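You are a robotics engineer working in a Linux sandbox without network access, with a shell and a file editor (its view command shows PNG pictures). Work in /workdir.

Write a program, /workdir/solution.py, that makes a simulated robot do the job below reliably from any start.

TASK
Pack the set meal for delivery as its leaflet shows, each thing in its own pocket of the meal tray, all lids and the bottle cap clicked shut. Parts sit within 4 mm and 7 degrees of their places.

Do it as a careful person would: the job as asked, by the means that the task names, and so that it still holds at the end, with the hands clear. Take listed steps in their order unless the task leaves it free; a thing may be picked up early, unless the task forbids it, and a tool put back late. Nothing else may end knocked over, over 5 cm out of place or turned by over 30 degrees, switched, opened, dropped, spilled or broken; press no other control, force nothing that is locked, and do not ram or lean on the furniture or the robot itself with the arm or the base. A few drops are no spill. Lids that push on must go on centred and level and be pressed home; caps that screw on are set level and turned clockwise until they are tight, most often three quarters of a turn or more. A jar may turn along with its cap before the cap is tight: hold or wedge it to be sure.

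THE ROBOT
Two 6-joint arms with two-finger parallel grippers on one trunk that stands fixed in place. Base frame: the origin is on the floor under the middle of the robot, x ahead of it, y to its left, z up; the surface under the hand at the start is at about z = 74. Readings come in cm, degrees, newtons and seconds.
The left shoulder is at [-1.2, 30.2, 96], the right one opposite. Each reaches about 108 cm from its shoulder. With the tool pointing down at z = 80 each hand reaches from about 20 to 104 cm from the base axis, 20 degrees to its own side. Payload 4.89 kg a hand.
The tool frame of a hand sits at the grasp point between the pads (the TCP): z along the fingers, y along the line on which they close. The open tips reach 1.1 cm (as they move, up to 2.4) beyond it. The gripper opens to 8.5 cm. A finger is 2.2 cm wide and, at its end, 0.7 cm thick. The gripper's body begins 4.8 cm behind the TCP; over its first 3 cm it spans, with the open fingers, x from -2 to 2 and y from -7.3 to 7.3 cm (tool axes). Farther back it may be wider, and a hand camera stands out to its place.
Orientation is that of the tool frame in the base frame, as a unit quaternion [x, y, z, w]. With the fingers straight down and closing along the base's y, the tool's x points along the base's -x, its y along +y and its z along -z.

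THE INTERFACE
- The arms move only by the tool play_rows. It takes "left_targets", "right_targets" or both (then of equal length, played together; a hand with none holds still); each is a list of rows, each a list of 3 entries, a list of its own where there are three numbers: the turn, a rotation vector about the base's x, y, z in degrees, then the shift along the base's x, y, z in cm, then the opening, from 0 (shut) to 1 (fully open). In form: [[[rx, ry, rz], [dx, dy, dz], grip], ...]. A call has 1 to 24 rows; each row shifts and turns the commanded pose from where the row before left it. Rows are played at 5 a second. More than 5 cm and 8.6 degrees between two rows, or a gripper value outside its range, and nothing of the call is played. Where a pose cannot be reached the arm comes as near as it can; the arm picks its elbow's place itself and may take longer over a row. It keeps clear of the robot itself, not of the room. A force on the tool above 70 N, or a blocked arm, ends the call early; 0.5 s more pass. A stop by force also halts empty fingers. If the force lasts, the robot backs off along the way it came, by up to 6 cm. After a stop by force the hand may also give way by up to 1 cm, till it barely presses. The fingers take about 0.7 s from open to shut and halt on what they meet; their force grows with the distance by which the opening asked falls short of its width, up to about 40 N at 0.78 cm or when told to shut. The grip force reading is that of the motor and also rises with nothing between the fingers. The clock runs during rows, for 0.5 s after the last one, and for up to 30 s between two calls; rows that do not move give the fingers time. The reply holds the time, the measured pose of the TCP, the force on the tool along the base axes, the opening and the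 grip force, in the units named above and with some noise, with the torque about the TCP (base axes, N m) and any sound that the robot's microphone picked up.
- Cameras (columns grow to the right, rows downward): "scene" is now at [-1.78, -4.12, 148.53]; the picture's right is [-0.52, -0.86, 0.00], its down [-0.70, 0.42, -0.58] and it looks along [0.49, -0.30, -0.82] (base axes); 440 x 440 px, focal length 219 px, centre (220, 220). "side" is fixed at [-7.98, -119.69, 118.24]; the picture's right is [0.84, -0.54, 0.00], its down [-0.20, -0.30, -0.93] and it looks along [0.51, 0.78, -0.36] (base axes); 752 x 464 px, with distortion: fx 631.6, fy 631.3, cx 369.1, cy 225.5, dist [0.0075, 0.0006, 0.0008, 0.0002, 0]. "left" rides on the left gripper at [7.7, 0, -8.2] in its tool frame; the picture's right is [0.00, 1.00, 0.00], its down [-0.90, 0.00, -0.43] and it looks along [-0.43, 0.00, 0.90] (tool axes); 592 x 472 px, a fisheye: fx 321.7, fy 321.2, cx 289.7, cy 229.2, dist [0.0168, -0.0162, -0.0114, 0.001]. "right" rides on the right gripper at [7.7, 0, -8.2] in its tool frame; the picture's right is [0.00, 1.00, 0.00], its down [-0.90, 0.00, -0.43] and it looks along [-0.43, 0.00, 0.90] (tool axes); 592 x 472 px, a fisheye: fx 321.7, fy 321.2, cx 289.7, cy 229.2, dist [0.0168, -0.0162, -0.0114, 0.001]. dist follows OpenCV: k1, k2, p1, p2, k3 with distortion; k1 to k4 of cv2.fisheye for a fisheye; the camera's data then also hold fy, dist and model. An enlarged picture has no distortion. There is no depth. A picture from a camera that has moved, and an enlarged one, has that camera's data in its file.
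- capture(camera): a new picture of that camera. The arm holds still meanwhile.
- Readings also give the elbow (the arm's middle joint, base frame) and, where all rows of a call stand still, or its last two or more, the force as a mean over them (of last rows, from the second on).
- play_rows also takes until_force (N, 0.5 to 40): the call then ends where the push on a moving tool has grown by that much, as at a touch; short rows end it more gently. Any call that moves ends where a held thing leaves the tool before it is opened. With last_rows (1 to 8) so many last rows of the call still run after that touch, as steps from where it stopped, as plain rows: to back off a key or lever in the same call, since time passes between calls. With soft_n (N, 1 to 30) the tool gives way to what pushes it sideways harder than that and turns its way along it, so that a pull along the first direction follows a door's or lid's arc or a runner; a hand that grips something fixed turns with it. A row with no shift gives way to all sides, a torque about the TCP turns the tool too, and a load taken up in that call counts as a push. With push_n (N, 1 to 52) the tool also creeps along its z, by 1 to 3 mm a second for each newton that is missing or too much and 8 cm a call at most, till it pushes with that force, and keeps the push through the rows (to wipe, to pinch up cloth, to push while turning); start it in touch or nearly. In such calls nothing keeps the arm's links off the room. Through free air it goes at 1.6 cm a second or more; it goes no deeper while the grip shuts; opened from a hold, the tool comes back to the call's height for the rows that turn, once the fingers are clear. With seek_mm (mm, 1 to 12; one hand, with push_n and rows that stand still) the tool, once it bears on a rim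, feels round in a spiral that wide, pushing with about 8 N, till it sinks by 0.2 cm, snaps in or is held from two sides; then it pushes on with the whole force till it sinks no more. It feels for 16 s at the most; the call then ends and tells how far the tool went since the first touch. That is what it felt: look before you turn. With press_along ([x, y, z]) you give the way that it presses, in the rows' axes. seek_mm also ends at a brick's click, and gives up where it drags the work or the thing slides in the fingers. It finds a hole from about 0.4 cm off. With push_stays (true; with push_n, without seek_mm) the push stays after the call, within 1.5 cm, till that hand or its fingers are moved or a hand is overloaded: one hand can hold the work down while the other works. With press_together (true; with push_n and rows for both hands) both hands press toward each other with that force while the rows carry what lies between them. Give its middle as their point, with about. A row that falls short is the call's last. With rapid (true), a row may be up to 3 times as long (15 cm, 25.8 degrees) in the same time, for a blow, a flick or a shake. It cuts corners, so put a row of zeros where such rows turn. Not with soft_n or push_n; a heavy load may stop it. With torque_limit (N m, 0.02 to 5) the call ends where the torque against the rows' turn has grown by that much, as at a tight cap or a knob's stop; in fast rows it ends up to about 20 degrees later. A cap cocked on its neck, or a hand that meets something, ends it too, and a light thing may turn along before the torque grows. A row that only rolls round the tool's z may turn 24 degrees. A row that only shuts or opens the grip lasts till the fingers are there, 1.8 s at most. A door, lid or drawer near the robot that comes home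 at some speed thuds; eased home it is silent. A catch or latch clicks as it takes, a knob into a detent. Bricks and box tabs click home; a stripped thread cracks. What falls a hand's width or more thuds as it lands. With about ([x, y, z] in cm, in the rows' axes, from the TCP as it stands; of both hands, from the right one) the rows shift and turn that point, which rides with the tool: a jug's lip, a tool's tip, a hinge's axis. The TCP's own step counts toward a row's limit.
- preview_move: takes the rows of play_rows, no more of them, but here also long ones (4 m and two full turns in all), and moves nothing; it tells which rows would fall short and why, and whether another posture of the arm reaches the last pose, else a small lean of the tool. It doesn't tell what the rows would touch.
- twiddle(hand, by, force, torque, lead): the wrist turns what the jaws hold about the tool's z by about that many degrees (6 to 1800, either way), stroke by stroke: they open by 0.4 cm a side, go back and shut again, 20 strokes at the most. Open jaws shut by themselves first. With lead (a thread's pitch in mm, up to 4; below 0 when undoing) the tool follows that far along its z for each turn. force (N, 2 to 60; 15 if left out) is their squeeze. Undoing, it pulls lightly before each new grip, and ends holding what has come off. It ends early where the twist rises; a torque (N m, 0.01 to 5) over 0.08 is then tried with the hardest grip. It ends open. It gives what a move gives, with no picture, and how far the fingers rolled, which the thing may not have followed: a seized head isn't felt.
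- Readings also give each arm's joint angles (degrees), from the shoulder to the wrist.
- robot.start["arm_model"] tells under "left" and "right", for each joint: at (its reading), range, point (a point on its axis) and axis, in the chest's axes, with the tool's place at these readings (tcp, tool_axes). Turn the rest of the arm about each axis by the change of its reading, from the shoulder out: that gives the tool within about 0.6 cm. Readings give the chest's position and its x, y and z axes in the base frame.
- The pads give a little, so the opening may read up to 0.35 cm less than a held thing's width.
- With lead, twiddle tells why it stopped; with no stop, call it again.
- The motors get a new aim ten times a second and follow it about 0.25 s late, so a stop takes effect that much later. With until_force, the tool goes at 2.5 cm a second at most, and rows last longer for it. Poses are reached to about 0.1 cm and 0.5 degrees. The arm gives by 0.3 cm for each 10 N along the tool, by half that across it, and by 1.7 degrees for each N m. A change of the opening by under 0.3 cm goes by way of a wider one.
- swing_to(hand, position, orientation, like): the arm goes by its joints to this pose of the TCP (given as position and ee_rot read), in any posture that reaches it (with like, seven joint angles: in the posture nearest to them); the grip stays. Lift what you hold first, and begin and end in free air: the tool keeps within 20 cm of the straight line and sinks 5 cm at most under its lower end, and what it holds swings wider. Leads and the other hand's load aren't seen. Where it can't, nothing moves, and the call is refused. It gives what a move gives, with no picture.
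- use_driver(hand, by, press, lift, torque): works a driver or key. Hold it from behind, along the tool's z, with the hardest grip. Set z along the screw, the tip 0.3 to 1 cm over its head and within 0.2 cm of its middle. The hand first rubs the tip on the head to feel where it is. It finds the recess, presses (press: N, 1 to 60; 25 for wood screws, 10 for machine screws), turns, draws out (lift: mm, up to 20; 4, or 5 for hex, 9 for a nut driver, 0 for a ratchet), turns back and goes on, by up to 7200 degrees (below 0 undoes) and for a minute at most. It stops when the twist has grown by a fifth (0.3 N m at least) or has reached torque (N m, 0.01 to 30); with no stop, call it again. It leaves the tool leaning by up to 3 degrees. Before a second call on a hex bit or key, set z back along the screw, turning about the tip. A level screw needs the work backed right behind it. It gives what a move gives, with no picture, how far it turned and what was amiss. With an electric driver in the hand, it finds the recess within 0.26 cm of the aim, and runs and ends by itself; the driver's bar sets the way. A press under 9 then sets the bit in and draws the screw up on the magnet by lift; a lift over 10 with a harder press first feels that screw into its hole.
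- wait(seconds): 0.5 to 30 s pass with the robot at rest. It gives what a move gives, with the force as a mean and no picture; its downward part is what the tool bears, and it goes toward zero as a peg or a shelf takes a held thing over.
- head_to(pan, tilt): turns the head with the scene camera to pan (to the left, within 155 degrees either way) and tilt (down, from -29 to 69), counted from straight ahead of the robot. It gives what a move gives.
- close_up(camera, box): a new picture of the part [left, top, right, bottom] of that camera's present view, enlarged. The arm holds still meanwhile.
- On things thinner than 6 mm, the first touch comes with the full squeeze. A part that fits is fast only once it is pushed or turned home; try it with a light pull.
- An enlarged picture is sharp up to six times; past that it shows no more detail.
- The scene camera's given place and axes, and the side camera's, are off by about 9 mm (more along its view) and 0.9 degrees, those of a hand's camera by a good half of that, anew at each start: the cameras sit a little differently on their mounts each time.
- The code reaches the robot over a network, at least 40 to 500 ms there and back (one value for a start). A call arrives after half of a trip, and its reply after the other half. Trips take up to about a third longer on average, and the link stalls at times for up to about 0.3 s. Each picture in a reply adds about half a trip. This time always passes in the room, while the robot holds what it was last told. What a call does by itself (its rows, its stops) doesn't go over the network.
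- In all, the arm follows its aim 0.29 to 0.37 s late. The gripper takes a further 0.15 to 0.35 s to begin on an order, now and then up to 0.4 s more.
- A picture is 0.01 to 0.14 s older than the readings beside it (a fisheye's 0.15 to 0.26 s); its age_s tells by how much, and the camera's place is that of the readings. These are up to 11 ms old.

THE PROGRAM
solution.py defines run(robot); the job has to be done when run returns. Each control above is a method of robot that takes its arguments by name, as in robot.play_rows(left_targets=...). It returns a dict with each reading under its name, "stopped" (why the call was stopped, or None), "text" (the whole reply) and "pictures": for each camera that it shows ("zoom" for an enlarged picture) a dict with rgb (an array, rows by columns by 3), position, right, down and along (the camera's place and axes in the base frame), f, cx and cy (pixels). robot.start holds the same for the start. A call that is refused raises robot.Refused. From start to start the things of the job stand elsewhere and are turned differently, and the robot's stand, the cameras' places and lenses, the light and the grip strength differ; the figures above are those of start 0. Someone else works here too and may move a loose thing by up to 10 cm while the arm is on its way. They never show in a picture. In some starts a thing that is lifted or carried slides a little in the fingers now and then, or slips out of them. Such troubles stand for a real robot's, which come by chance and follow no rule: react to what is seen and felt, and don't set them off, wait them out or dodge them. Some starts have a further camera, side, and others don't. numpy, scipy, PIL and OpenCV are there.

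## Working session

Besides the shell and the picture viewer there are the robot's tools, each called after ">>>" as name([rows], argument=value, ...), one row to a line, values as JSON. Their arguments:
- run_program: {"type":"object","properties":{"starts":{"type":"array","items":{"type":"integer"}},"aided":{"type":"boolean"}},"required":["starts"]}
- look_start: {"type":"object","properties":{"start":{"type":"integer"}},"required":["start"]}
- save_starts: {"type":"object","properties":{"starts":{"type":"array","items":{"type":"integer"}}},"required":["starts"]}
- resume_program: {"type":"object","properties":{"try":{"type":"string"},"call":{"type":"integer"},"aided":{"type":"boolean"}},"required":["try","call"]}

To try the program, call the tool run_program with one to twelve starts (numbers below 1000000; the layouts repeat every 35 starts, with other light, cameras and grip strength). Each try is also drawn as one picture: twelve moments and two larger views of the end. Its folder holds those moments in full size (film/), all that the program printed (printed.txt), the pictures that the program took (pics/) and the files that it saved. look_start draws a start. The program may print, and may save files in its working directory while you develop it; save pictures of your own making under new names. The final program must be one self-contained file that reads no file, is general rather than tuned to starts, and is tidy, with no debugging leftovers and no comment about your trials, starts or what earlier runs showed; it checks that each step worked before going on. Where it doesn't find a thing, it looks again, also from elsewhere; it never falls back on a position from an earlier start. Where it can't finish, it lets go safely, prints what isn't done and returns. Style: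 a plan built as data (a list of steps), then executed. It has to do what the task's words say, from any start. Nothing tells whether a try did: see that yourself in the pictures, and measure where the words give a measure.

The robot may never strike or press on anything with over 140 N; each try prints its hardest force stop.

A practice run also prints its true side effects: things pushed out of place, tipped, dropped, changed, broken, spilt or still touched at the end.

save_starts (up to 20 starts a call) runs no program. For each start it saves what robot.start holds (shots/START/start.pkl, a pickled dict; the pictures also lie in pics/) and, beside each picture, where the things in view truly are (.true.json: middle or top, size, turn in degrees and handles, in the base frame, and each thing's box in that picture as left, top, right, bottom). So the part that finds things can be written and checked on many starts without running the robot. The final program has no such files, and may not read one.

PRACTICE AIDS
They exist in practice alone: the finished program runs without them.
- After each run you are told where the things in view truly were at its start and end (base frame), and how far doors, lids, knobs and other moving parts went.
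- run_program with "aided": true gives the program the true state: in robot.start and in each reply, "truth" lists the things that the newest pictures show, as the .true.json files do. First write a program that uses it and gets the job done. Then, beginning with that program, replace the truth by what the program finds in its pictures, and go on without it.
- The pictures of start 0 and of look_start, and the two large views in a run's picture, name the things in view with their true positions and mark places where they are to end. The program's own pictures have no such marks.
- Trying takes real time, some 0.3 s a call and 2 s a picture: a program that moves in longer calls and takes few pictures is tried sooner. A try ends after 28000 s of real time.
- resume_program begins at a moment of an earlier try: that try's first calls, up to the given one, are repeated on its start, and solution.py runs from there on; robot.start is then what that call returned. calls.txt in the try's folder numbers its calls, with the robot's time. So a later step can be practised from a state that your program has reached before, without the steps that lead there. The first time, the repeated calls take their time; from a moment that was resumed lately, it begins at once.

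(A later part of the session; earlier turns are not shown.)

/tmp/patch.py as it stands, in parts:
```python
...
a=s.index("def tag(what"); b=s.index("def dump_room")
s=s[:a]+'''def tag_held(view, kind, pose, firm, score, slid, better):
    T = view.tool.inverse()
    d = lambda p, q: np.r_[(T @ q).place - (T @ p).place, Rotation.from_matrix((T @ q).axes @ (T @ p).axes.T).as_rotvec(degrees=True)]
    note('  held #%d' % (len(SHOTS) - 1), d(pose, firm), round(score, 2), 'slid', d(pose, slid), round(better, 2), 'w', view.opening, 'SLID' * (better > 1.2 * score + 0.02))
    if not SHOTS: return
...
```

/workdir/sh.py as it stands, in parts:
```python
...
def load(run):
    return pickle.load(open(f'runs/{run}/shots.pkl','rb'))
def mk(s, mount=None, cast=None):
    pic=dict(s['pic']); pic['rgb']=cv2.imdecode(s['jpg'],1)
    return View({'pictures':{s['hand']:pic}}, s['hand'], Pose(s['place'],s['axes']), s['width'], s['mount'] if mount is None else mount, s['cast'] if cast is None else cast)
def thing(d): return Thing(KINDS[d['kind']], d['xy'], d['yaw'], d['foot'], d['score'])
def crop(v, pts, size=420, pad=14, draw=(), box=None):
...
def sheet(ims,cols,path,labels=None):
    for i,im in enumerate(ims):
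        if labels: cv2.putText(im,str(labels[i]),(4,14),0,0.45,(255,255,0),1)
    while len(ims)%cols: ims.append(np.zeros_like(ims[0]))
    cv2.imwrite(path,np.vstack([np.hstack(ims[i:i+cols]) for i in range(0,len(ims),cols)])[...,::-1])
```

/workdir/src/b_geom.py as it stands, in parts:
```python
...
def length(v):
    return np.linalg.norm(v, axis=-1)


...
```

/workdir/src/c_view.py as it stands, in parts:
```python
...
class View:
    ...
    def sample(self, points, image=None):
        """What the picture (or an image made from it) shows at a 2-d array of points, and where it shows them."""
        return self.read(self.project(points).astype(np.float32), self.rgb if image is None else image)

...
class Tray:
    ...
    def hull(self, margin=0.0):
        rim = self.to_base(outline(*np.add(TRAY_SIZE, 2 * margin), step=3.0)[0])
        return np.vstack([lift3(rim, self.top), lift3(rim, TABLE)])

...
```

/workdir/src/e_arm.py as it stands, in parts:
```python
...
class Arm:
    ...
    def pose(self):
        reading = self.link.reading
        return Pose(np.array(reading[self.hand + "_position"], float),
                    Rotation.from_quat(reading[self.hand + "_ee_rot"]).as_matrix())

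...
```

>>> run_program(starts=[1,9,16,0,2,17], aided=true)

```text
start 1: the program ran to its end; ended at 777 s after 392 calls; force stops 0; side effects: none; picture: runs/015_start1/film.png
truly, at the start (base frame, cm): meal tray middle [62.9, 5.8, 74.8], turned -89.0 degrees; kimchi cup middle [55.7, 38.3, 75.9], turned -65.0 degrees; pickled radish cup middle [46.9, 28.6, 75.9], turned -57.0 degrees; spinach cup middle [65.2, 37.8, 75.9], turned -94.0 degrees; braised bean cup middle [44.6, 9.4, 75.9], turned 39.0 degrees; carrot salad cup middle [47.2, 38.7, 75.9], turned -94.0 degrees; rice tub middle [67.7, -17.7, 75.9], turned 66.0 degrees; rolled omelette tub middle [45.4, -22.1, 75.9], turned -102.0 degrees; foil rice roll middle [45.2, -8.0, 75.9], turned -92.0 degrees; yoghurt drink middle [88.0, 45.1, 77.7], turned -88.0 degrees; soy sauce bottle middle [43.2, 46.1, 76.5], turned 162.0 degrees; seaweed packet middle [50.8, -36.5, 76.2], turned -31.0 degrees; cutlery box middle [76.5, -25.8, 75.1], turned 90.0 degrees; round lid middle [69.7, 29.2, 74.5], turned -118.0 degrees; round lid middle [79.9, 32.6, 74.5], turned -27.0 degrees; round lid middle [76.0, 45.4, 74.5], turned 118.0 degrees
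truly, at the end (base frame, cm): meal tray middle [62.9, 5.8, 74.8], turned -89.0 degrees; kimchi cup middle [71.6, 16.6, 76.3], turned -83.0 degrees; pickled radish cup middle [71.7, 9.5, 76.3], turned -69.0 degrees; spinach cup middle [72.0, 2.3, 76.3], turned -121.0 degrees; braised bean cup middle [72.0, -4.9, 76.3], turned 30.0 degrees; carrot salad cup middle [64.6, -5.9, 76.3], turned -134.0 degrees; rice tub middle [64.2, 14.8, 76.3], turned 91.0 degrees; rolled omelette tub middle [64.2, 3.1, 76.3], turned -89.0 degrees; foil rice roll middle [57.5, 12.9, 76.3], turned -89.0 degrees; yoghurt drink middle [57.6, 2.2, 78.1], turned -128.0 degrees; soy sauce bottle middle [57.6, -2.4, 76.9], turned 62.0 degrees; seaweed packet middle [57.0, -6.8, 76.6], turned -89.0 degrees; cutlery box middle [52.4, 8.7, 75.5], turned 91.0 degrees; round lid middle [72.0, 2.3, 77.9], turned -137.0 degrees; round lid middle [64.6, -5.9, 77.9], turned -58.0 degrees; round lid middle [72.0, -4.9, 77.9], turned 79.0 degrees
radish into its pocket: the radish was not where it had been
The meal is packed.
real 1100 s cpu 56 s, 89 pictures, 303 calls troubles 1

start 9: the program ran to its end; ended at 815 s after 388 calls; force stops 0; side effects: none; picture: runs/015_start9/film.png
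truly, at the start (base frame, cm): meal tray middle [75.3, -5.3, 74.8], turned -2.0 degrees; kimchi cup middle [65.7, 26.3, 75.9], turned -90.0 degrees; pickled radish cup middle [62.1, 17.7, 75.9], turned -163.0 degrees; spinach cup middle [53.1, 7.1, 75.9], turned -84.0 degrees; braised bean cup middle [78.1, 30.1, 75.9], turned -98.0 degrees; carrot salad cup middle [55.6, 27.3, 75.9], turned -167.0 degrees; rice tub middle [66.8, -25.6, 75.9], turned -93.0 degrees; rolled omelette tub middle [66.4, -39.7, 75.9], turned -71.0 degrees; foil rice roll middle [53.8, -24.1, 75.9], turned 88.0 degrees; yoghurt drink middle [100.0, 24.5, 77.7], turned -21.0 degrees; soy sauce bottle middle [55.3, 38.1, 76.5], turned -139.0 degrees; seaweed packet middle [57.5, -44.5, 76.2], turned -51.0 degrees; cutlery box middle [89.3, -39.8, 75.1], turned 20.0 degrees; round lid middle [73.2, 17.1, 74.5], turned 148.0 degrees; round lid middle [84.5, 16.8, 74.5], turned 40.0 degrees; round lid middle [86.4, 30.9, 74.5], turned -107.0 degrees
truly, at the end (base frame, cm): meal tray middle [75.3, -5.4, 74.8], turned -2.0 degrees; kimchi cup middle [64.9, 3.9, 76.3], turned -112.0 degrees; pickled radish cup middle [72.1, 3.8, 76.3], turned -175.0 degrees; spinach cup middle [79.2, 3.3, 76.3], turned -86.0 degrees; braised bean cup middle [86.5, 3.2, 76.3], turned -120.0 degrees; carrot salad cup middle [87.1, -4.4, 76.3], turned 164.0 degrees; rice tub middle [66.3, -3.7, 76.3], turned 178.0 degrees; rolled omelette tub middle [77.9, -4.1, 76.3], turned -2.0 degrees; foil rice roll middle [67.7, -10.5, 76.3], turned -1.0 degrees; yoghurt drink middle [78.6, -11.0, 78.1], turned -54.0 degrees; soy sauce bottle middle [83.3, -11.1, 76.9], turned -162.0 degrees; seaweed packet middle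 [87.4, -12.0, 76.6], turned -2.0 degrees; cutlery box middle [71.9, -15.8, 75.5], turned -2.0 degrees; round lid middle [79.2, 3.3, 77.9], turned 137.0 degrees; round lid middle [87.1, -4.4, 77.9], turned 28.0 degrees; round lid middle [86.5, 3.2, 77.9], turned -129.0 degrees
cup lid onto radish: the cup lid slipped out of the fingers
soy into its pocket: the soy was not where it had been
The meal is packed.
real 1018 s cpu 53 s, 90 pictures, 298 calls troubles 3

start 16: the program ran to its end; ended at 888 s after 401 calls; force stops 0; side effects: none; picture: runs/015_start16/film.png
truly, at the start (base frame, cm): meal tray middle [68.7, -1.6, 74.8], turned -45.0 degrees; kimchi cup middle [38.7, 14.3, 75.9], turned -51.0 degrees; pickled radish cup middle [50.8, -11.1, 75.9], turned -127.0 degrees; spinach cup middle [45.8, 21.2, 75.9], turned -24.0 degrees; braised bean cup middle [27.8, 14.9, 75.9], turned -30.0 degrees; carrot salad cup middle [34.8, 7.3, 75.9], turned -47.0 degrees; rice tub middle [86.2, -15.9, 75.9], turned -55.0 degrees; rolled omelette tub middle [90.3, -31.0, 75.9], turned -44.0 degrees; foil rice roll middle [72.8, -31.0, 75.9], turned -50.0 degrees; yoghurt drink middle [61.8, 45.7, 77.7], turned 110.0 degrees; soy sauce bottle middle [57.1, 28.1, 76.5], turned -110.0 degrees; seaweed packet middle [87.2, -42.5, 76.2], turned -71.0 degrees; cutlery box middle [102.8, -11.0, 75.1], turned -86.0 degrees; round lid middle [49.4, 11.5, 74.5], turned -143.0 degrees; round lid middle [61.3, 23.5, 74.5], turned -43.0 degrees; round lid middle [43.5, 4.2, 74.5], turned 157.0 degrees
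truly, at the end (base frame, cm): meal tray middle [68.7, -1.6, 74.8], turned -45.0 degrees; kimchi cup middle [67.6, 12.3, 76.3], turned -67.0 degrees; pickled radish cup middle [72.6, 7.1, 76.3], turned -122.0 degrees; spinach cup middle [77.7, 2.0, 76.3], turned -29.0 degrees; braised bean cup middle [82.6, -3.2, 76.3], turned -82.0 degrees; carrot salad cup middle [77.8, -9.0, 76.3], turned -42.0 degrees; rice tub middle [63.3, 5.8, 76.3], turned -45.0 degrees; rolled omelette tub middle [71.4, -2.5, 76.3], turned -46.0 degrees; foil rice roll middle [59.7, -0.2, 76.3], turned -44.0 degrees; yoghurt drink middle [67.3, -8.0, 78.1], turned 65.0 degrees; soy sauce bottle middle [70.4, -11.3, 76.9], turned -145.0 degrees; seaweed packet middle [73.1, -14.7, 76.6], turned -47.0 degrees; cutlery box middle [59.1, -6.9, 75.5], turned 134.0 degrees; round lid middle [77.7, 2.0, 77.9], turned -139.0 degrees; round lid middle [77.8, -9.0, 77.9], turned -23.0 degrees; round lid middle [82.6, -3.2, 77.9], turned 132.0 degrees
cup lid onto carrot: the cup lid was not where it had been
tub lid onto omelette: the tub lid slipped out of the fingers
The meal is packed.
real 1222 s cpu 58 s, 90 pictures, 311 calls troubles 3

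start 0: the program ran to its end; ended at 715 s after 350 calls; force stops 0; side effects: none; picture: runs/015_start0/film.png
truly, at the start (base frame, cm): meal tray middle [50.9, -38.3, 74.8], turned -87.0 degrees; kimchi cup middle [72.1, -0.6, 75.9], turned 76.0 degrees; pickled radish cup middle [29.8, -22.5, 75.9], turned -156.0 degrees; spinach cup middle [57.5, -17.2, 75.9], turned 36.0 degrees; braised bean cup middle [39.6, -16.7, 75.9], turned 98.0 degrees; carrot salad cup middle [30.7, -40.5, 75.9], turned -179.0 degrees; rice tub middle [51.3, -62.1, 75.9], turned -84.0 degrees; rolled omelette tub middle [42.0, -75.1, 75.9], turned -93.0 degrees; foil rice roll middle [31.0, -59.5, 75.9], turned -114.0 degrees; yoghurt drink middle [40.8, -9.0, 77.7], turned -103.0 degrees; soy sauce bottle middle [51.3, -8.4, 76.5], turned 49.0 degrees; seaweed packet middle [34.1, -76.8, 76.2], turned 107.0 degrees; cutlery box middle [59.2, -72.0, 75.1], turned 96.0 degrees; round lid middle [48.8, -16.6, 74.5], turned -93.0 degrees; round lid middle [69.9, -9.4, 74.5], turned 56.0 degrees; round lid middle [59.1, -4.3, 74.5], turned -94.0 degrees
truly, at the end (base frame, cm): meal tray middle [51.0, -38.2, 74.8], turned -86.0 degrees; kimchi cup middle [59.3, -26.8, 76.3], turned 71.0 degrees; pickled radish cup middle [59.7, -34.0, 76.3], turned -173.0 degrees; spinach cup middle [60.2, -41.3, 76.3], turned 9.0 degrees; braised bean cup middle [60.6, -48.5, 76.3], turned 55.0 degrees; carrot salad cup middle [53.0, -49.8, 76.3], turned -175.0 degrees; rice tub middle [51.8, -29.1, 76.3], turned -87.0 degrees; rolled omelette tub middle [52.5, -40.6, 76.3], turned -86.0 degrees; foil rice roll middle [45.1, -31.3, 76.3], turned -86.0 degrees; yoghurt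 drink middle [45.8, -42.0, 78.1], turned -149.0 degrees; soy sauce bottle middle [46.0, -46.7, 76.9], turned -27.0 degrees; seaweed packet middle [45.7, -51.1, 76.6], turned 93.0 degrees; cutlery box middle [40.4, -35.8, 75.5], turned 94.0 degrees; round lid middle [59.7, -34.0, 77.9], turned -108.0 degrees; round lid middle [53.0, -49.8, 77.9], turned -121.0 degrees; round lid middle [60.6, -48.5, 77.9], turned -131.0 degrees
seaweed into its pocket: the seaweed slipped out of the fingers
The meal is packed.
real 947 s cpu 50 s, 81 pictures, 269 calls troubles 2

start 2: the program ran to its end; ended at 803 s after 383 calls; force stops 0; side effects: none; picture: runs/015_start2/film.png
truly, at the start (base frame, cm): meal tray middle [72.0, -2.6, 74.8], turned -89.0 degrees; kimchi cup middle [54.1, 37.0, 75.9], turned 116.0 degrees; pickled radish cup middle [58.5, 18.5, 75.9], turned -83.0 degrees; spinach cup middle [74.8, 18.5, 75.9], turned -114.0 degrees; braised bean cup middle [65.7, 17.8, 75.9], turned -90.0 degrees; carrot salad cup middle [56.1, 27.3, 75.9], turned -168.0 degrees; rice tub middle [76.6, -25.9, 75.9], turned -75.0 degrees; rolled omelette tub middle [65.4, -42.0, 75.9], turned -118.0 degrees; foil rice roll middle [53.8, -17.7, 75.9], turned 84.0 degrees; yoghurt drink middle [83.9, 34.8, 77.7], turned 108.0 degrees; soy sauce bottle middle [55.0, 9.6, 76.5], turned 124.0 degrees; seaweed packet middle [56.1, -42.1, 76.2], turned -11.0 degrees; cutlery box middle [96.0, -39.5, 75.1], turned 74.0 degrees; round lid middle [65.1, 27.5, 74.5], turned -179.0 degrees; round lid middle [86.1, 18.3, 74.5], turned -104.0 degrees; round lid middle [80.8, 26.8, 74.5], turned -91.0 degrees
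truly, at the end (base frame, cm): meal tray middle [72.0, -2.6, 74.8], turned -89.0 degrees; kimchi cup middle [80.8, 8.5, 76.3], turned 87.0 degrees; pickled radish cup middle [80.8, 1.2, 76.3], turned -92.0 degrees; spinach cup middle [81.1, -5.9, 76.3], turned -133.0 degrees; braised bean cup middle [81.4, -13.1, 76.3], turned -119.0 degrees; carrot salad cup middle [73.8, -14.1, 76.3], turned 162.0 degrees; rice tub middle [73.2, 6.5, 76.3], turned 91.0 degrees; rolled omelette tub middle [73.5, -5.0, 76.3], turned -89.0 degrees; foil rice roll middle [66.3, 4.5, 76.3], turned 91.0 degrees; yoghurt drink middle [66.7, -6.2, 78.1], turned 74.0 degrees; soy sauce bottle middle [66.8, -10.8, 76.9], turned 86.0 degrees; seaweed packet middle [66.2, -15.1, 76.6], turned 92.0 degrees; cutlery box middle [61.5, 0.2, 75.5], turned 91.0 degrees; round lid middle [80.8, 1.2, 77.9], turned 162.0 degrees; round lid middle [73.8, -14.1, 77.9], turned -122.0 degrees; round lid middle [81.4, -13.1, 77.9], turned -130.0 degrees
yoghurt into its pocket: the yoghurt slipped out of the fingers
The meal is packed.
real 1086 s cpu 55 s, 86 pictures, 297 calls troubles 2

start 17: the program ran to its end; ended at 932 s after 416 calls; force stops 0; side effects: none; picture: runs/015_start17/film.png
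truly, at the start (base frame, cm): meal tray middle [67.0, 12.7, 74.8], turned -45.0 degrees; kimchi cup middle [36.2, 22.7, 75.9], turned -46.0 degrees; pickled radish cup middle [46.0, 26.0, 75.9], turned -45.0 degrees; spinach cup middle [48.6, 33.1, 75.9], turned -42.0 degrees; braised bean cup middle [54.2, 28.1, 75.9], turned -142.0 degrees; carrot salad cup middle [49.2, 5.2, 75.9], turned -29.0 degrees; rice tub middle [87.5, -1.6, 75.9], turned -39.0 degrees; rolled omelette tub middle [89.2, -16.8, 75.9], turned -30.0 degrees; foil rice roll middle [74.7, -15.0, 75.9], turned -58.0 degrees; yoghurt drink middle [36.6, 33.9, 77.7], turned 130.0 degrees; soy sauce bottle middle [38.9, 28.5, 76.5], turned 116.0 degrees; seaweed packet middle [82.9, -27.1, 76.2], turned 124.0 degrees; cutlery box middle [101.7, 1.4, 75.1], turned -44.0 degrees; round lid middle [63.7, 38.4, 74.5], turned -119.0 degrees; round lid middle [52.9, 55.7, 74.5], turned -14.0 degrees; round lid middle [66.0, 51.5, 74.5], turned -58.0 degrees
truly, at the end (base frame, cm): meal tray middle [67.2, 13.0, 74.8], turned -46.0 degrees; kimchi cup middle [66.2, 27.0, 76.3], turned -62.0 degrees; pickled radish cup middle [71.2, 21.8, 76.3], turned -42.0 degrees; spinach cup middle [76.3, 16.6, 76.3], turned -59.0 degrees; braised bean cup middle [81.1, 11.5, 76.3], turned -158.0 degrees; carrot salad cup middle [76.2, 5.5, 76.3], turned -15.0 degrees; rice tub middle [62.0, 20.4, 76.3], turned -46.0 degrees; rolled omelette tub middle [70.0, 12.0, 76.3], turned -46.0 degrees; foil rice roll middle [58.3, 14.3, 76.3], turned -46.0 degrees; yoghurt drink middle [65.8, 6.7, 78.1], turned 125.0 degrees; soy sauce bottle middle [69.0, 3.3, 76.9], turned 91.0 degrees; seaweed packet middle [71.5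, 0.0, 76.6], turned 134.0 degrees; cutlery box middle [57.7, 7.7, 75.5], turned -46.0 degrees; round lid middle [81.1, 11.5, 77.9], turned -144.0 degrees; round lid middle [71.2, 21.8, 77.9], turned -50.0 degrees; round lid middle [76.2, 5.5, 77.9], turned -94.0 degrees
radish into its pocket: the radish was not where it had been
tub lid onto omelette: the tub lid would not go home
The meal is packed.
real 1305 s cpu 59 s, 95 pictures, 321 calls troubles 3
```

```bash
cd /workdir; for s in 1 9 16 0 2 17; do echo "--- $s clicks: $(grep -c 'heard: snap\|click' <(grep '>' runs/015_start$s/log.txt)) other: $(grep '>' runs/015_start$s/log.txt | grep -v 'heard: snap' | cut -c1-150 | head -5)"; done; for s in 9 16 0 2; do grep -B3 -A5 '!!.*slipped.*\]' runs/015_start$s/log.txt | cut -c1-170; echo; done
```

```text
--- 1 clicks: 8 other:      > 717.0 stopped in row 2 (right hand): it sank and bears again, or is held from two sides ['the right tool went since the first touch: [-0.18, -0
--- 9 clicks: 8 other:      > 356.3 stopped in row 14 (left hand): the held thing left the tool []
     > 751.3 stopped in row 2 (right hand): it sank and bears again, or is held from two sides ['the right tool went since the first touch: [-0.19, -0
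--- 16 clicks: 8 other:      > 630.5 stopped in row 18 (right hand): the held thing left the tool []
     > 804.4 stopped in row 2 (right hand): it sank and bears again, or is held from two sides ['the right tool went since the first touch: [-0.07, -0
--- 0 clicks: 8 other:      > 607.2 stopped in row 18 (right hand): the held thing left the tool []
--- 2 clicks: 8 other:      > 630.0 stopped in row 10 (left hand): the held thing left the tool []
     > 734.9 stopped in row 2 (right hand): it sank and bears again, or is held from two sides ['the right tool went since the first touch: [-0.13, -0
--- 17 clicks: 8 other:      > 826.9  ['the right tool went since the first touch: [-0.02, 0.31, 0.0]']
  pick #39 [75.5  38.92] [0.16 0.42] 0.0 fit 0.48 
  gripped 5.62 5.7 [-0.08 -0.06  0.26] [-0.06 -0.03  0.02]
     > 356.3 stopped in row 14 (left hand): the held thing left the tool []
!! the cup lid slipped out of the fingers [72.35 19.74 78.33] 0.0
!! the cup lid slipped out of the fingers
spotted [('cutlery', [89.1, -39.7], 0.93), ('cap', [54.1, -35.7], 0.91), ('yoghurt', [100.1, 24.5], 0.83), ('rice', [66.8, -25.7], 0.82), ('roll', [53.8, -24.2], 0.8), ('
== cup lid onto radish  left lean 0 turn 0 [0.  0.  2.1] cost 0.70 t 373.8
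  pick #44 [73.05 26.46] [-0.09  0.51] 0.0 fit 0.49 
  gripped 5.68 5.7 [-0.05  0.08 -0.13] [0.02 0.03 0.03]

  pick #63 [100.49 -26.27] [ 0.1  -0.15] 1.2 fit 0.29 
  gripped 5.89 5.88 [-0.07 -0.12 -0.05] [ 0.14  0.06 -0.03]
     > 630.5 stopped in row 18 (right hand): the held thing left the tool []
!! the tub lid slipped out of the fingers [ 91.78 -26.12  77.67] 0.0
!! the tub lid slipped out of the fingers
spotted [('cutlery', [102.9, -11.1], 0.94), ('yoghurt', [61.6, 45.6], 0.92), ('cap', [83.1, -39.1], 0.86), ('roll', [73.1, -31.4], 0.85), ('soy', [57.1, 27.9], 0.78), ('s
== tub lid onto omelette  right lean 0 turn -180 [0.   0.   2.06] cost 1.48 t 653.4
  pick #68 [ 95.15 -25.83] [-0.17  0.05] -1.29 fit 0.42 
  gripped 5.94 5.88 [-0.09  0.    0.08] [0.03 0.09 0.01]

  pick #67 [ 34.18 -76.81] [0.12 0.12] 1.55 fit 0.44 | truth [-0.08  0.01] -0.5 tilt 0 z 74.0
  gripped 5.22 5.2 [-0.17  0.05  1.32] [ 0.    0.02 -0.1 ]
     > 607.2 stopped in row 18 (right hand): the held thing left the tool []
!! the seaweed slipped out of the fingers [ 42.38 -51.62  82.35] 0.0
!! the seaweed slipped out of the fingers
spotted [('cutlery', [59.3, -72.2], 0.96), ('cap', [42.3, -83.7], 0.89), ('seaweed', [40.2, -58.6], 0.76)] lacking []
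== seaweed into its pocket  right lean 0 turn -90 [0.   0.   4.05] cost 0.56 t 624.8
  pick #72 [ 40.24 -58.5 ] [0.03 0.15] -0.25 fit 0.45 | truth [-0.14  0.1 ] -0.8 tilt 0 z 74.0
  gripped 5.21 5.2 [0.08 0.22 1.76] [-0.01  0.02 -0.12]

  pick #66 [83.92 34.84] [-0.08 -0.12] 0.0 fit 0.71 | truth [-0.02 -0.04]  tilt 0 z 74.0
  gripped 3.81 3.8 [0.26 0.02 0.14] [ 0.11 -0.04  0.08]
     > 630.0 stopped in row 10 (left hand): the held thing left the tool []
!! the yoghurt slipped out of the fingers [71.08 26.55 80.56] 0.0
!! the yoghurt slipped out of the fingers
spotted [('cutlery', [95.8, -39.5], 0.95), ('cap', [56.0, -35.8], 0.91), ('soy', [54.8, 9.7], 0.76), ('seaweed', [55.8, -42.3], 0.69), ('yoghurt', [80.1, 31.7], 0.94)] la
== yoghurt into its pocket  left lean 0 turn 0 [0.   0.   5.47] cost 0.75 t 646.5
  pick #71 [79.99 31.48] [-0.09 -0.19] 0.0 fit 0.69 | truth [0.01 0.02]  tilt 0 z 74.0
  gripped 3.78 3.8 [-0.2   0.06  0.17] [ 0.01 -0.02  0.07]
```

```bash
cd /workdir && grep -A62 -m1 '== tub lid onto omelette' runs/015_start17/log.txt | cut -c1-190
```

```text
== tub lid onto omelette  right lean 30 turn 0 [0.35 0.   2.36] cost 3.96 t 535.0
  pick #63 [101.21 -10.75] [-0.05 -0.09] 1.68 fit 0.29 
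  gripped 5.88 5.88 [-0.05  0.1   0.15] [ 0.06 -0.05  0.07]
  held #64 [ 0.04 -0.07  0.02  0.02  0.   -0.03] 0.51 slid [ 0.13 -0.06  0.07  0.03  0.27 -0.06] 0.5 w 5.88 
  below #64 [69.88 11.64] [ 0.02 -0.23] 0.19 fit 0.49 | truth [0.02 0.16] -0.1 tilt 0 z 74.4
  tray [ 0.01 -0.18] 0.15 0.98 243
  hover [-0.01 -0.04  1.14] yaw -0.19 F [-0.6  0.3  0.4] T [-0.03, -0.02, 0.02] clicks 6
  lowered [ 0.03 -0.02  0.7 ] yaw -0.04 F [-0.2  1.4  0.9] T [0.08, 0.02, 0.04] clicks 6
  held #65 [ 0.14 -0.04  0.08  0.02 -0.   -0.03] 0.5 slid [ 0.22 -0.03  0.12  0.05  0.8  -0.09] 0.5 w 5.88 
  below #65 [69.87 11.63] [-0.01 -0.06] -0.0 fit 0.36 | truth [0.03 0.17] -0.1 tilt 0 z 74.4
  tray [-0.01 -0.02] 0.02 0.99 248
  hover [ 0.01 -0.04  1.1 ] yaw -0.01 F [-0.1 -0.5 -0.6] T [-0.01, -0.01, -0.01] clicks 6
  lowered [ 0.03 -0.02  0.65] yaw 0.11 F [ 0.7 -0.8  0.2] T [0.0, 0.0, -0.02] clicks 6
  held #66 [ 0.05  0.02  0.03 -0.01 -0.    0.02] 0.47 slid [-0.27  0.03 -0.19  0.04  1.51 -0.07] 0.56 w 5.88 
  below #66 [69.42 11.17] [-0.44 -0.51] 0.04 fit 0.37 | truth [0.48 0.63] -0.1 tilt 0 z 74.4
  tray [0.03 0.01] -0.03 0.98 250
  hover [ 0.   -0.05  1.13] yaw -0.06 F [-0.4 -1.2  0.5] T [-0.01, 0.01, 0.01] clicks 6
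  lowered [ 0.05 -0.02  0.86] yaw 0.02 F [-0.7 -0.6  2.4] T [-0.01, -0.06, 0.02] clicks 6
  held #67 [ 0.08  0.01  0.05 -0.04 -0.    0.07] 0.48 slid [-0.29 -0.01 -0.25 -0.1  -0.02  0.18] 0.55 w 5.88 
  below #67 [69.88 11.67] [-0.01 -0.02] 0.08 fit 0.48 | truth [0.02 0.13] -0.1 tilt 0 z 74.4
  tray [-0.03  0.02] 0.01 0.98 250
  hover [ 0.05 -0.    1.07] yaw -0.07 F [ 0.6  0.6 -1.2] T [-0.04, 0.01, -0.02] clicks 6
  lowered [0.06 0.01 0.63] yaw -0.13 F [-0.4  0.1  0.7] T [0.05, 0.05, 0.03] clicks 6
!! the tub lid would not go home [70.28 11.2  81.54] 5.88
  set down at [84.3 -2. ] 30.0
!! the tub lid would not go home
spotted [('cutlery', [101.8, 1.3], 0.93), ('cap', [81.5, -21.7], 0.91), ('yoghurt', [36.5, 33.8], 0.81), ('roll', [74.8, -15.2], 0.81), ('soy', [38.8, 28.6], 0.73), ('seaweed', [82.8, -27.4]
== tub lid onto omelette  right lean 0 turn 0 [0.   0.   2.06] cost 1.05 t 642.3
  pick #72 [84.09 -2.41] [-0.07  0.22] 2.22 fit 0.47 
  gripped 5.87 5.88 [-0.04 -0.05  0.18] [-0.11  0.02 -0.1 ]
  held #73 [-0.11 -0.09  0.   -0.   -0.   -0.05] 0.44 slid [-0.11 -0.09  0.   -0.    0.37 -0.09] 0.45 w 5.87 
  below #73 [69.83 11.67] [-0.03 -0.04] 0.03 fit 0.51 | truth [0.07 0.13] -0.1 tilt 0 z 74.4
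  tray [-0.04  0.  ] 0.03 0.94 195
  hover [-0.    0.04  1.09] yaw -0.19 F [ 0.7 -0.5 -0.5] T [-0.01, 0.03, 0.0] clicks 6
     > 678.5 stopped in row 7 (right hand): touch ['heard: snap']
  lowered [-0.03  0.04  0.01] yaw -0.19 F [ 0.1 -0.4  0.6] T [-0.03, -0.02, -0.03] clicks 7
  placed #74 [69.81 11.72] [-0.02  0.01] -0.11 fit 0.38 
== roll into its pocket  left lean 0 turn -180 [0.   0.   3.75] cost 1.14 t 681.7
  pick #75 [ 74.77 -14.88] [0.01 0.28] 0.24 fit 0.51 | truth [-0.07 -0.12] -0.1 tilt 0 z 74.0
  gripped 3.99 4.0 [-0.11 -0.07  0.08] [-0.01 -0.01  0.04]
  held #76 [-0.09  0.12 -0.   -0.    0.    0.06] 0.54 slid [-0.09  0.12  0.02 -0.   -0.27  0.06] 0.55 w 3.99 
      truth held [-0.08  0.05  0.01] tilt 0
  tray [0.06 0.17] -0.09 0.96 54
  hover [-0.04  0.    1.53] yaw 0.26 F [ 0.4 -0.5 -1.2] T [0.03, 0.02, 0.03] clicks 7
  lowered [-0.01 -0.04 -0.02] yaw 0.26 F [-0.6  0.3  0.1] T [-0.06, -0.01, 0.0] clicks 7
  placed #77 [58.14 13.97] [ 0.   -0.03] 0.25 fit 0.54 | truth [-0.04 -0.07] -0.3 tilt 0 z 74.4
== yoghurt into its pocket  left lean 0 turn -10 [0.   0.   5.47] cost 0.37 t 722.4
  pick #78 [36.66 33.96] [0.14 0.12] 0.0 fit 0.62 | truth [-0.06 -0.06]  tilt 0 z 74.0
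  gripped 3.76 3.8 [-0.23 -0.17  0.44] [-0.   -0.04  0.02]
  held #79 [0.03 0.1  0.   0.   0.   0.  ] 0.68 slid [ 0.01  0.1   0.05 -0.    0.41 -0.  ] 0.71 w 3.76 
      truth held [0.01 0.01 0.05] tilt 0
  tray [-0.03  0.01] -0.04 0.59 98
  hover [-0.03  0.04  1.5 ] yaw 0.10 F [-0.1  0.5 -0.5] T [0.01, 0.03, 0.02] clicks 7
  lowered [ 0.07  0.05 -0.01] yaw 0.10 F [-1.8  1.   7.3] T [0.05, 0.01, 0.0] clicks 7
  placed #80 [65.8   6.46] [0.13 0.02] 0.0 fit 0.65 | truth [ 0.   -0.06]  tilt 0 z 74.4
== soy into its pocket  left lean 0 turn 0 [0.   0.   3.98] cost 0.36 t 751.1
  pick #81 [38.97 28.59] [0.21 0.  ] 0.0 fit 0.6 | truth [-0.07 -0.09]  tilt 0 z 74.0
  gripped 2.39 2.4 [0.01 0.03 0.49] [-0.05  0.06 -0.05]
  held #82 [-0.02  0.07 -0.    0.    0.    0.  ] 0.62 slid [-0.06  0.07  0.08 -0.    0.34  0.  ] 0.64 w 2.39 
      truth held [ 0.1  -0.05 -0.03] tilt 0
  tray [ 0.02 -0.03] 0.01 0.61 74
  hover [ 0.05 -0.01  1.5 ] yaw -0.28 F [-0.6 -0.1  1. ] T [0.03, -0.01, 0.0] clicks 7
  lowered [ 0.02 -0.04 -0.01] yaw -0.28 F [ 0.5  1.7 10.5] T [0.05, 0.09, -0.06] clicks 7
```

```bash
cd /workdir && for s in 1 9 16 0 2 17; do grep -A18 '== cap' runs/015_start$s/log.txt | grep -B20 -m1 '== cutl' | grep -v '== cutl\|gripped\|  tray\|pick' | sed 's/stopped in row.*two sides//; s/the right tool went since the first touch//' | cut -c1-150; done; for s in 1 9 16 0 2 17; do grep -c sought runs/015_start$s/log.txt;  grep SLID runs/015_start$s/log.txt | cut -c1-150; done
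```

```text
== cap onto soy  right lean 0 turn 0 [0.  0.  2.6] cost 0.50 t 720.0
  held #84 [-0.07  0.09  0.    0.    0.    0.  ] 0.59 slid [-0.04  0.1  -0.04 -0.   -1.04  0.  ] 0.6 w 1.8 
  below #84 [57.66 -2.34] [0.07 0.08] 0.0 fit 0.51 | truth [ 0.04 -0.16]  tilt 0 z 74.4
  hover [-0.   -0.01  1.3 ] yaw 0.15 F [ 0.1 -0.2  0.5] T [0.0, 0.0, 0.03] clicks 7
     > 738.4 stopped in row 8 (right hand): touch ['heard: snap']
  lowered [0.01 0.08 0.03] yaw 0.15 F [-0.2 -0.7  0.5] T [-0.04, 0.06, 0.0] clicks 8
  placed #85 [57.6 -2.3] [0.08 0.12] 0.0 fit 0.6 
== cap onto soy  right lean 0 turn -10 [0.  0.  2.6] cost 0.50 t 754.5
  held #85 [ 0.04 -0.06 -0.    0.    0.    0.  ] 0.47 slid [ 0.12 -0.06 -0.09  0.    1.21 -0.  ] 0.49 w 1.75 
  below #85 [ 83.18 -11.27] [-0.07 -0.14] -0.0 fit 0.51 | truth [0.02 0.07]  tilt 0 z 74.4
  hover [0.03 0.01 1.24] yaw 0.20 F [ 0.   0.1 -0.3] T [0.01, 0.01, -0.01] clicks 7
  lowered [0.05 0.12 0.09] yaw 0.20 F [-0.7 -0.9  7.6] T [0.01, 0.04, 0.04] clicks 7
     > 777.1  ['heard: snap']
  pressed [ 0.13  0.09 -0.24] yaw 0.20 F [-2.3  0.  21.5] T [0.04, -0.01, 0.02] clicks 8
  placed #86 [ 83.23 -11.16] [0.04 0.06] 0.0 fit 0.56 
== cap onto soy  right lean 0 turn -10 [0.  0.  2.6] cost 0.80 t 807.6
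  held #84 [-0.05  0.09 -0.    0.    0.    0.  ] 0.45 slid [-0.07  0.1   0.04  0.    0.63  0.  ] 0.46 w 1.75 
  below #84 [ 70.66 -11.16] [-0.06  0.04] -0.0 fit 0.54 | truth [-0.26 -0.04]  tilt 0 z 74.4
  hover [0.04 0.   1.31] yaw -0.05 F [-1.1  0.8 -0.2] T [-0.03, -0.01, 0.02] clicks 7
     > 827.5 stopped in row 8 (right hand): touch ['heard: snap']
  lowered [ 0.04  0.05 -0.01] yaw -0.05 F [-0.4 -0.4  1.1] T [0.03, 0.03, 0.0] clicks 8
  placed #85 [ 70.64 -11.16] [-0.04  0.03] 0.0 fit 0.5 
== cap onto soy  right lean 0 turn -60 [0.  0.  2.6] cost 0.68 t 650.7
  held #76 [-0.05 -0.01 -0.    0.    0.    0.  ] 0.54 slid [-0.03 -0.01 -0.04  0.   -1.82  0.  ] 0.56 w 1.77 
  below #76 [ 46.15 -46.89] [ 0.   -0.01] 0.0 fit 0.6 | truth [-0.15  0.19]  tilt 0 z 74.4
  hover [0.03 0.03 1.31] yaw 0.03 F [ 0.5 -0.1 -0.4] T [0.01, 0.0, -0.02] clicks 7
     > 673.8 stopped in row 8 (right hand): touch ['heard: snap']
  lowered [ 0.09 -0.   -0.01] yaw 0.03 F [-1.2  0.5  0.9] T [0.04, 0.05, 0.02] clicks 8
  placed #77 [ 46.18 -46.9 ] [ 0.02 -0.05] 0.0 fit 0.51 
== cap onto soy  right lean 0 turn -10 [0.  0.  2.6] cost 0.52 t 738.0
  held #81 [-0.02 -0.07  0.    0.    0.    0.  ] 0.42 slid [ 0.09 -0.09 -0.13 -0.    0.42  0.  ] 0.47 w 1.77 
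  below #81 [ 66.69 -10.9 ] [0.03 0.02] 0.0 fit 0.51 | truth [0.01 0.1 ]  tilt 0 z 74.4
  hover [-0.04 -0.01  1.24] yaw 0.18 F [-0.1 -0.3  0.4] T [0.01, -0.03, -0.01] clicks 7
     > 761.3  ['heard: snap']
  lowered [ 0.03 -0.01 -0.04] yaw 0.18 F [-1.3 -1.2  8.7] T [-0.09, 0.02, 0.01] clicks 8
  placed #82 [ 66.66 -10.87] [-0.    0.11] 0.0 fit 0.55 
== cap onto soy  right lean 0 turn 10 [0.  0.  2.6] cost 0.81 t 830.7
  held #88 [ 0.02 -0.12  0.    0.    0.    0.  ] 0.45 slid [ 0.08 -0.13 -0.08  0.    0.11  0.  ] 0.47 w 1.78 
  below #88 [69.05  3.23] [0.07 0.34] -0.0 fit 0.51 | truth [-0.05  0.07]  tilt 0 z 74.4
  hover [-0.03 -0.04  1.29] yaw 0.06 F [ 0.4 -0.2 -0.1] T [0.01, 0.01, 0.0] clicks 7
     > 847.6 stopped in row 8 (right hand): touch ['heard: snap']
  lowered [ 0.04 -0.01 -0.01] yaw 0.06 F [0.3 0.1 1.3] T [0.04, 0.0, 0.04] clicks 8
  placed #89 [69.06  3.22] [0.01 0.04] -0.0 fit 0.62 
1
  held #44 [-0.03 -0.02  0.    0.    0.    0.  ] 0.39 slid [-0.   -0.02 -0.05  0.   -0.26  0.  ] 0.49 w 5.67 SLID
  held #47 [-0.05 -0.05 -0.    0.    0.    0.  ] 0.3 slid [ 0.   -0.04 -0.11 -0.   -0.16  0.  ] 0.47 w 5.74 SLID
  held #59 [-0.14  0.22  0.   -0.   -0.   -0.13] 0.13 slid [-0.65  0.16 -0.17 -0.    0.04 -0.1 ] 0.39 w 5.17 SLID
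  held #61 [ 0.19  0.03 -0.    0.   -0.    0.41] 0.32 slid [ 0.73 -0.08 -0.34 -0.    0.77  0.2 ] 0.66 w 5.14 SLID
  held #68 [ 0.25  0.16  0.07 -0.11  0.    0.42] 0.18 slid [-0.1   0.05  0.35 -0.02 -1.13  0.07] 0.53 w 5.89 SLID
1
  held #34 [-0.1   0.02  0.    0.    0.    0.  ] 0.21 slid [ 0.05  0.01 -0.24  0.    0.09 -0.  ] 0.32 w 5.02 SLID
  held #48 [-0.01  0.04 -0.    0.    0.    0.  ] 0.34 slid [ 0.01  0.06 -0.06  0.   -0.64  0.  ] 0.5 w 5.75 SLID
  held #88 [-0.1  -0.09 -0.   -0.    0.    0.04] 0.27 slid [-0.11 -0.09 -0.06  0.   -0.3   0.05] 0.69 w 2.4 SLID
1
  held #45 [-0.    0.05  0.    0.    0.    0.  ] 0.36 slid [ 0.02  0.06 -0.06  0.   -0.23 -0.  ] 0.46 w 5.74 SLID
  held #52 [ 0.   -0.01 -0.    0.    0.    0.  ] 0.4 slid [ 0.03 -0.02 -0.05  0.   -0.29 -0.  ] 0.49 w 5.72 SLID
  held #55 [-0.28 -0.03 -0.    0.    0.   -0.19] 0.19 slid [-0.08  0.16 -0.59  0.   -0.33 -0.28] 0.66 w 5.14 SLID
0
  held #20 [-0.07 -0.08  0.    0.    0.    0.  ] 0.38 slid [-0.01 -0.08 -0.1  -0.    0.08 -0.  ] 0.47 w 4.99 SLID
  held #26 [-0.1  -0.08 -0.    0.    0.    0.  ] 0.24 slid [ 0.05 -0.06 -0.25  0.    0.16 -0.  ] 0.35 w 5.09 SLID
  held #35 [-0.18 -0.03  0.    0.    0.    0.  ] 0.36 slid [ 0.01 -0.04 -0.4  -0.    0.63  0.  ] 0.56 w 5.62 SLID
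  held #38 [-0.12 -0.04 -0.    0.    0.    0.  ] 0.31 slid [-0.07 -0.05 -0.11  0.    0.06 -0.  ] 0.52 w 5.7 SLID
1
  held #78 [-0.12 -0.01  0.   -0.   -0.   -0.18] 0.47 slid [-0.02 -0.   -0.18  0.   -0.    0.02] 0.61 w 5.2 SLID
2
  held #52 [ 0.04  0.11 -0.    0.    0.    0.  ] 0.43 slid [ 0.06  0.12 -0.06 -0.   -0.45  0.  ] 0.54 w 5.64 SLID
```

```bash
cd /workdir && cat > t_c2.py <<'EOF'
from sh import *
ims=[];lab=[]
for run in ('015_start0','015_start2','015_start17'):
    d=load(run); r=d['room']
    for name in ('yoghurt','soy','seaweed','cap'):
        t=[thing(x) for x in r['loose'] if x['kind']==name][0]
        V=[mk(s) for s in d['shots'][:r['n']+14]]
        def q(v):
            w=v.place-t.pose.place; seen=v.sample(t.hull()[None])[1].all()
            return seen*(length(w[:2])/length(w))**1.5/length(w)
        V=sorted(V,key=q)[::-1][:2]
        for v in V: ims.append(crop(v,t.hull(0.5),size=170,pad=6)); lab.append(name)
sheet(ims,8,'/tmp/a.png',lab)
EOF
OPENBLAS_NUM_THREADS=1 python t_c2.py
```

```text
(no output)
```

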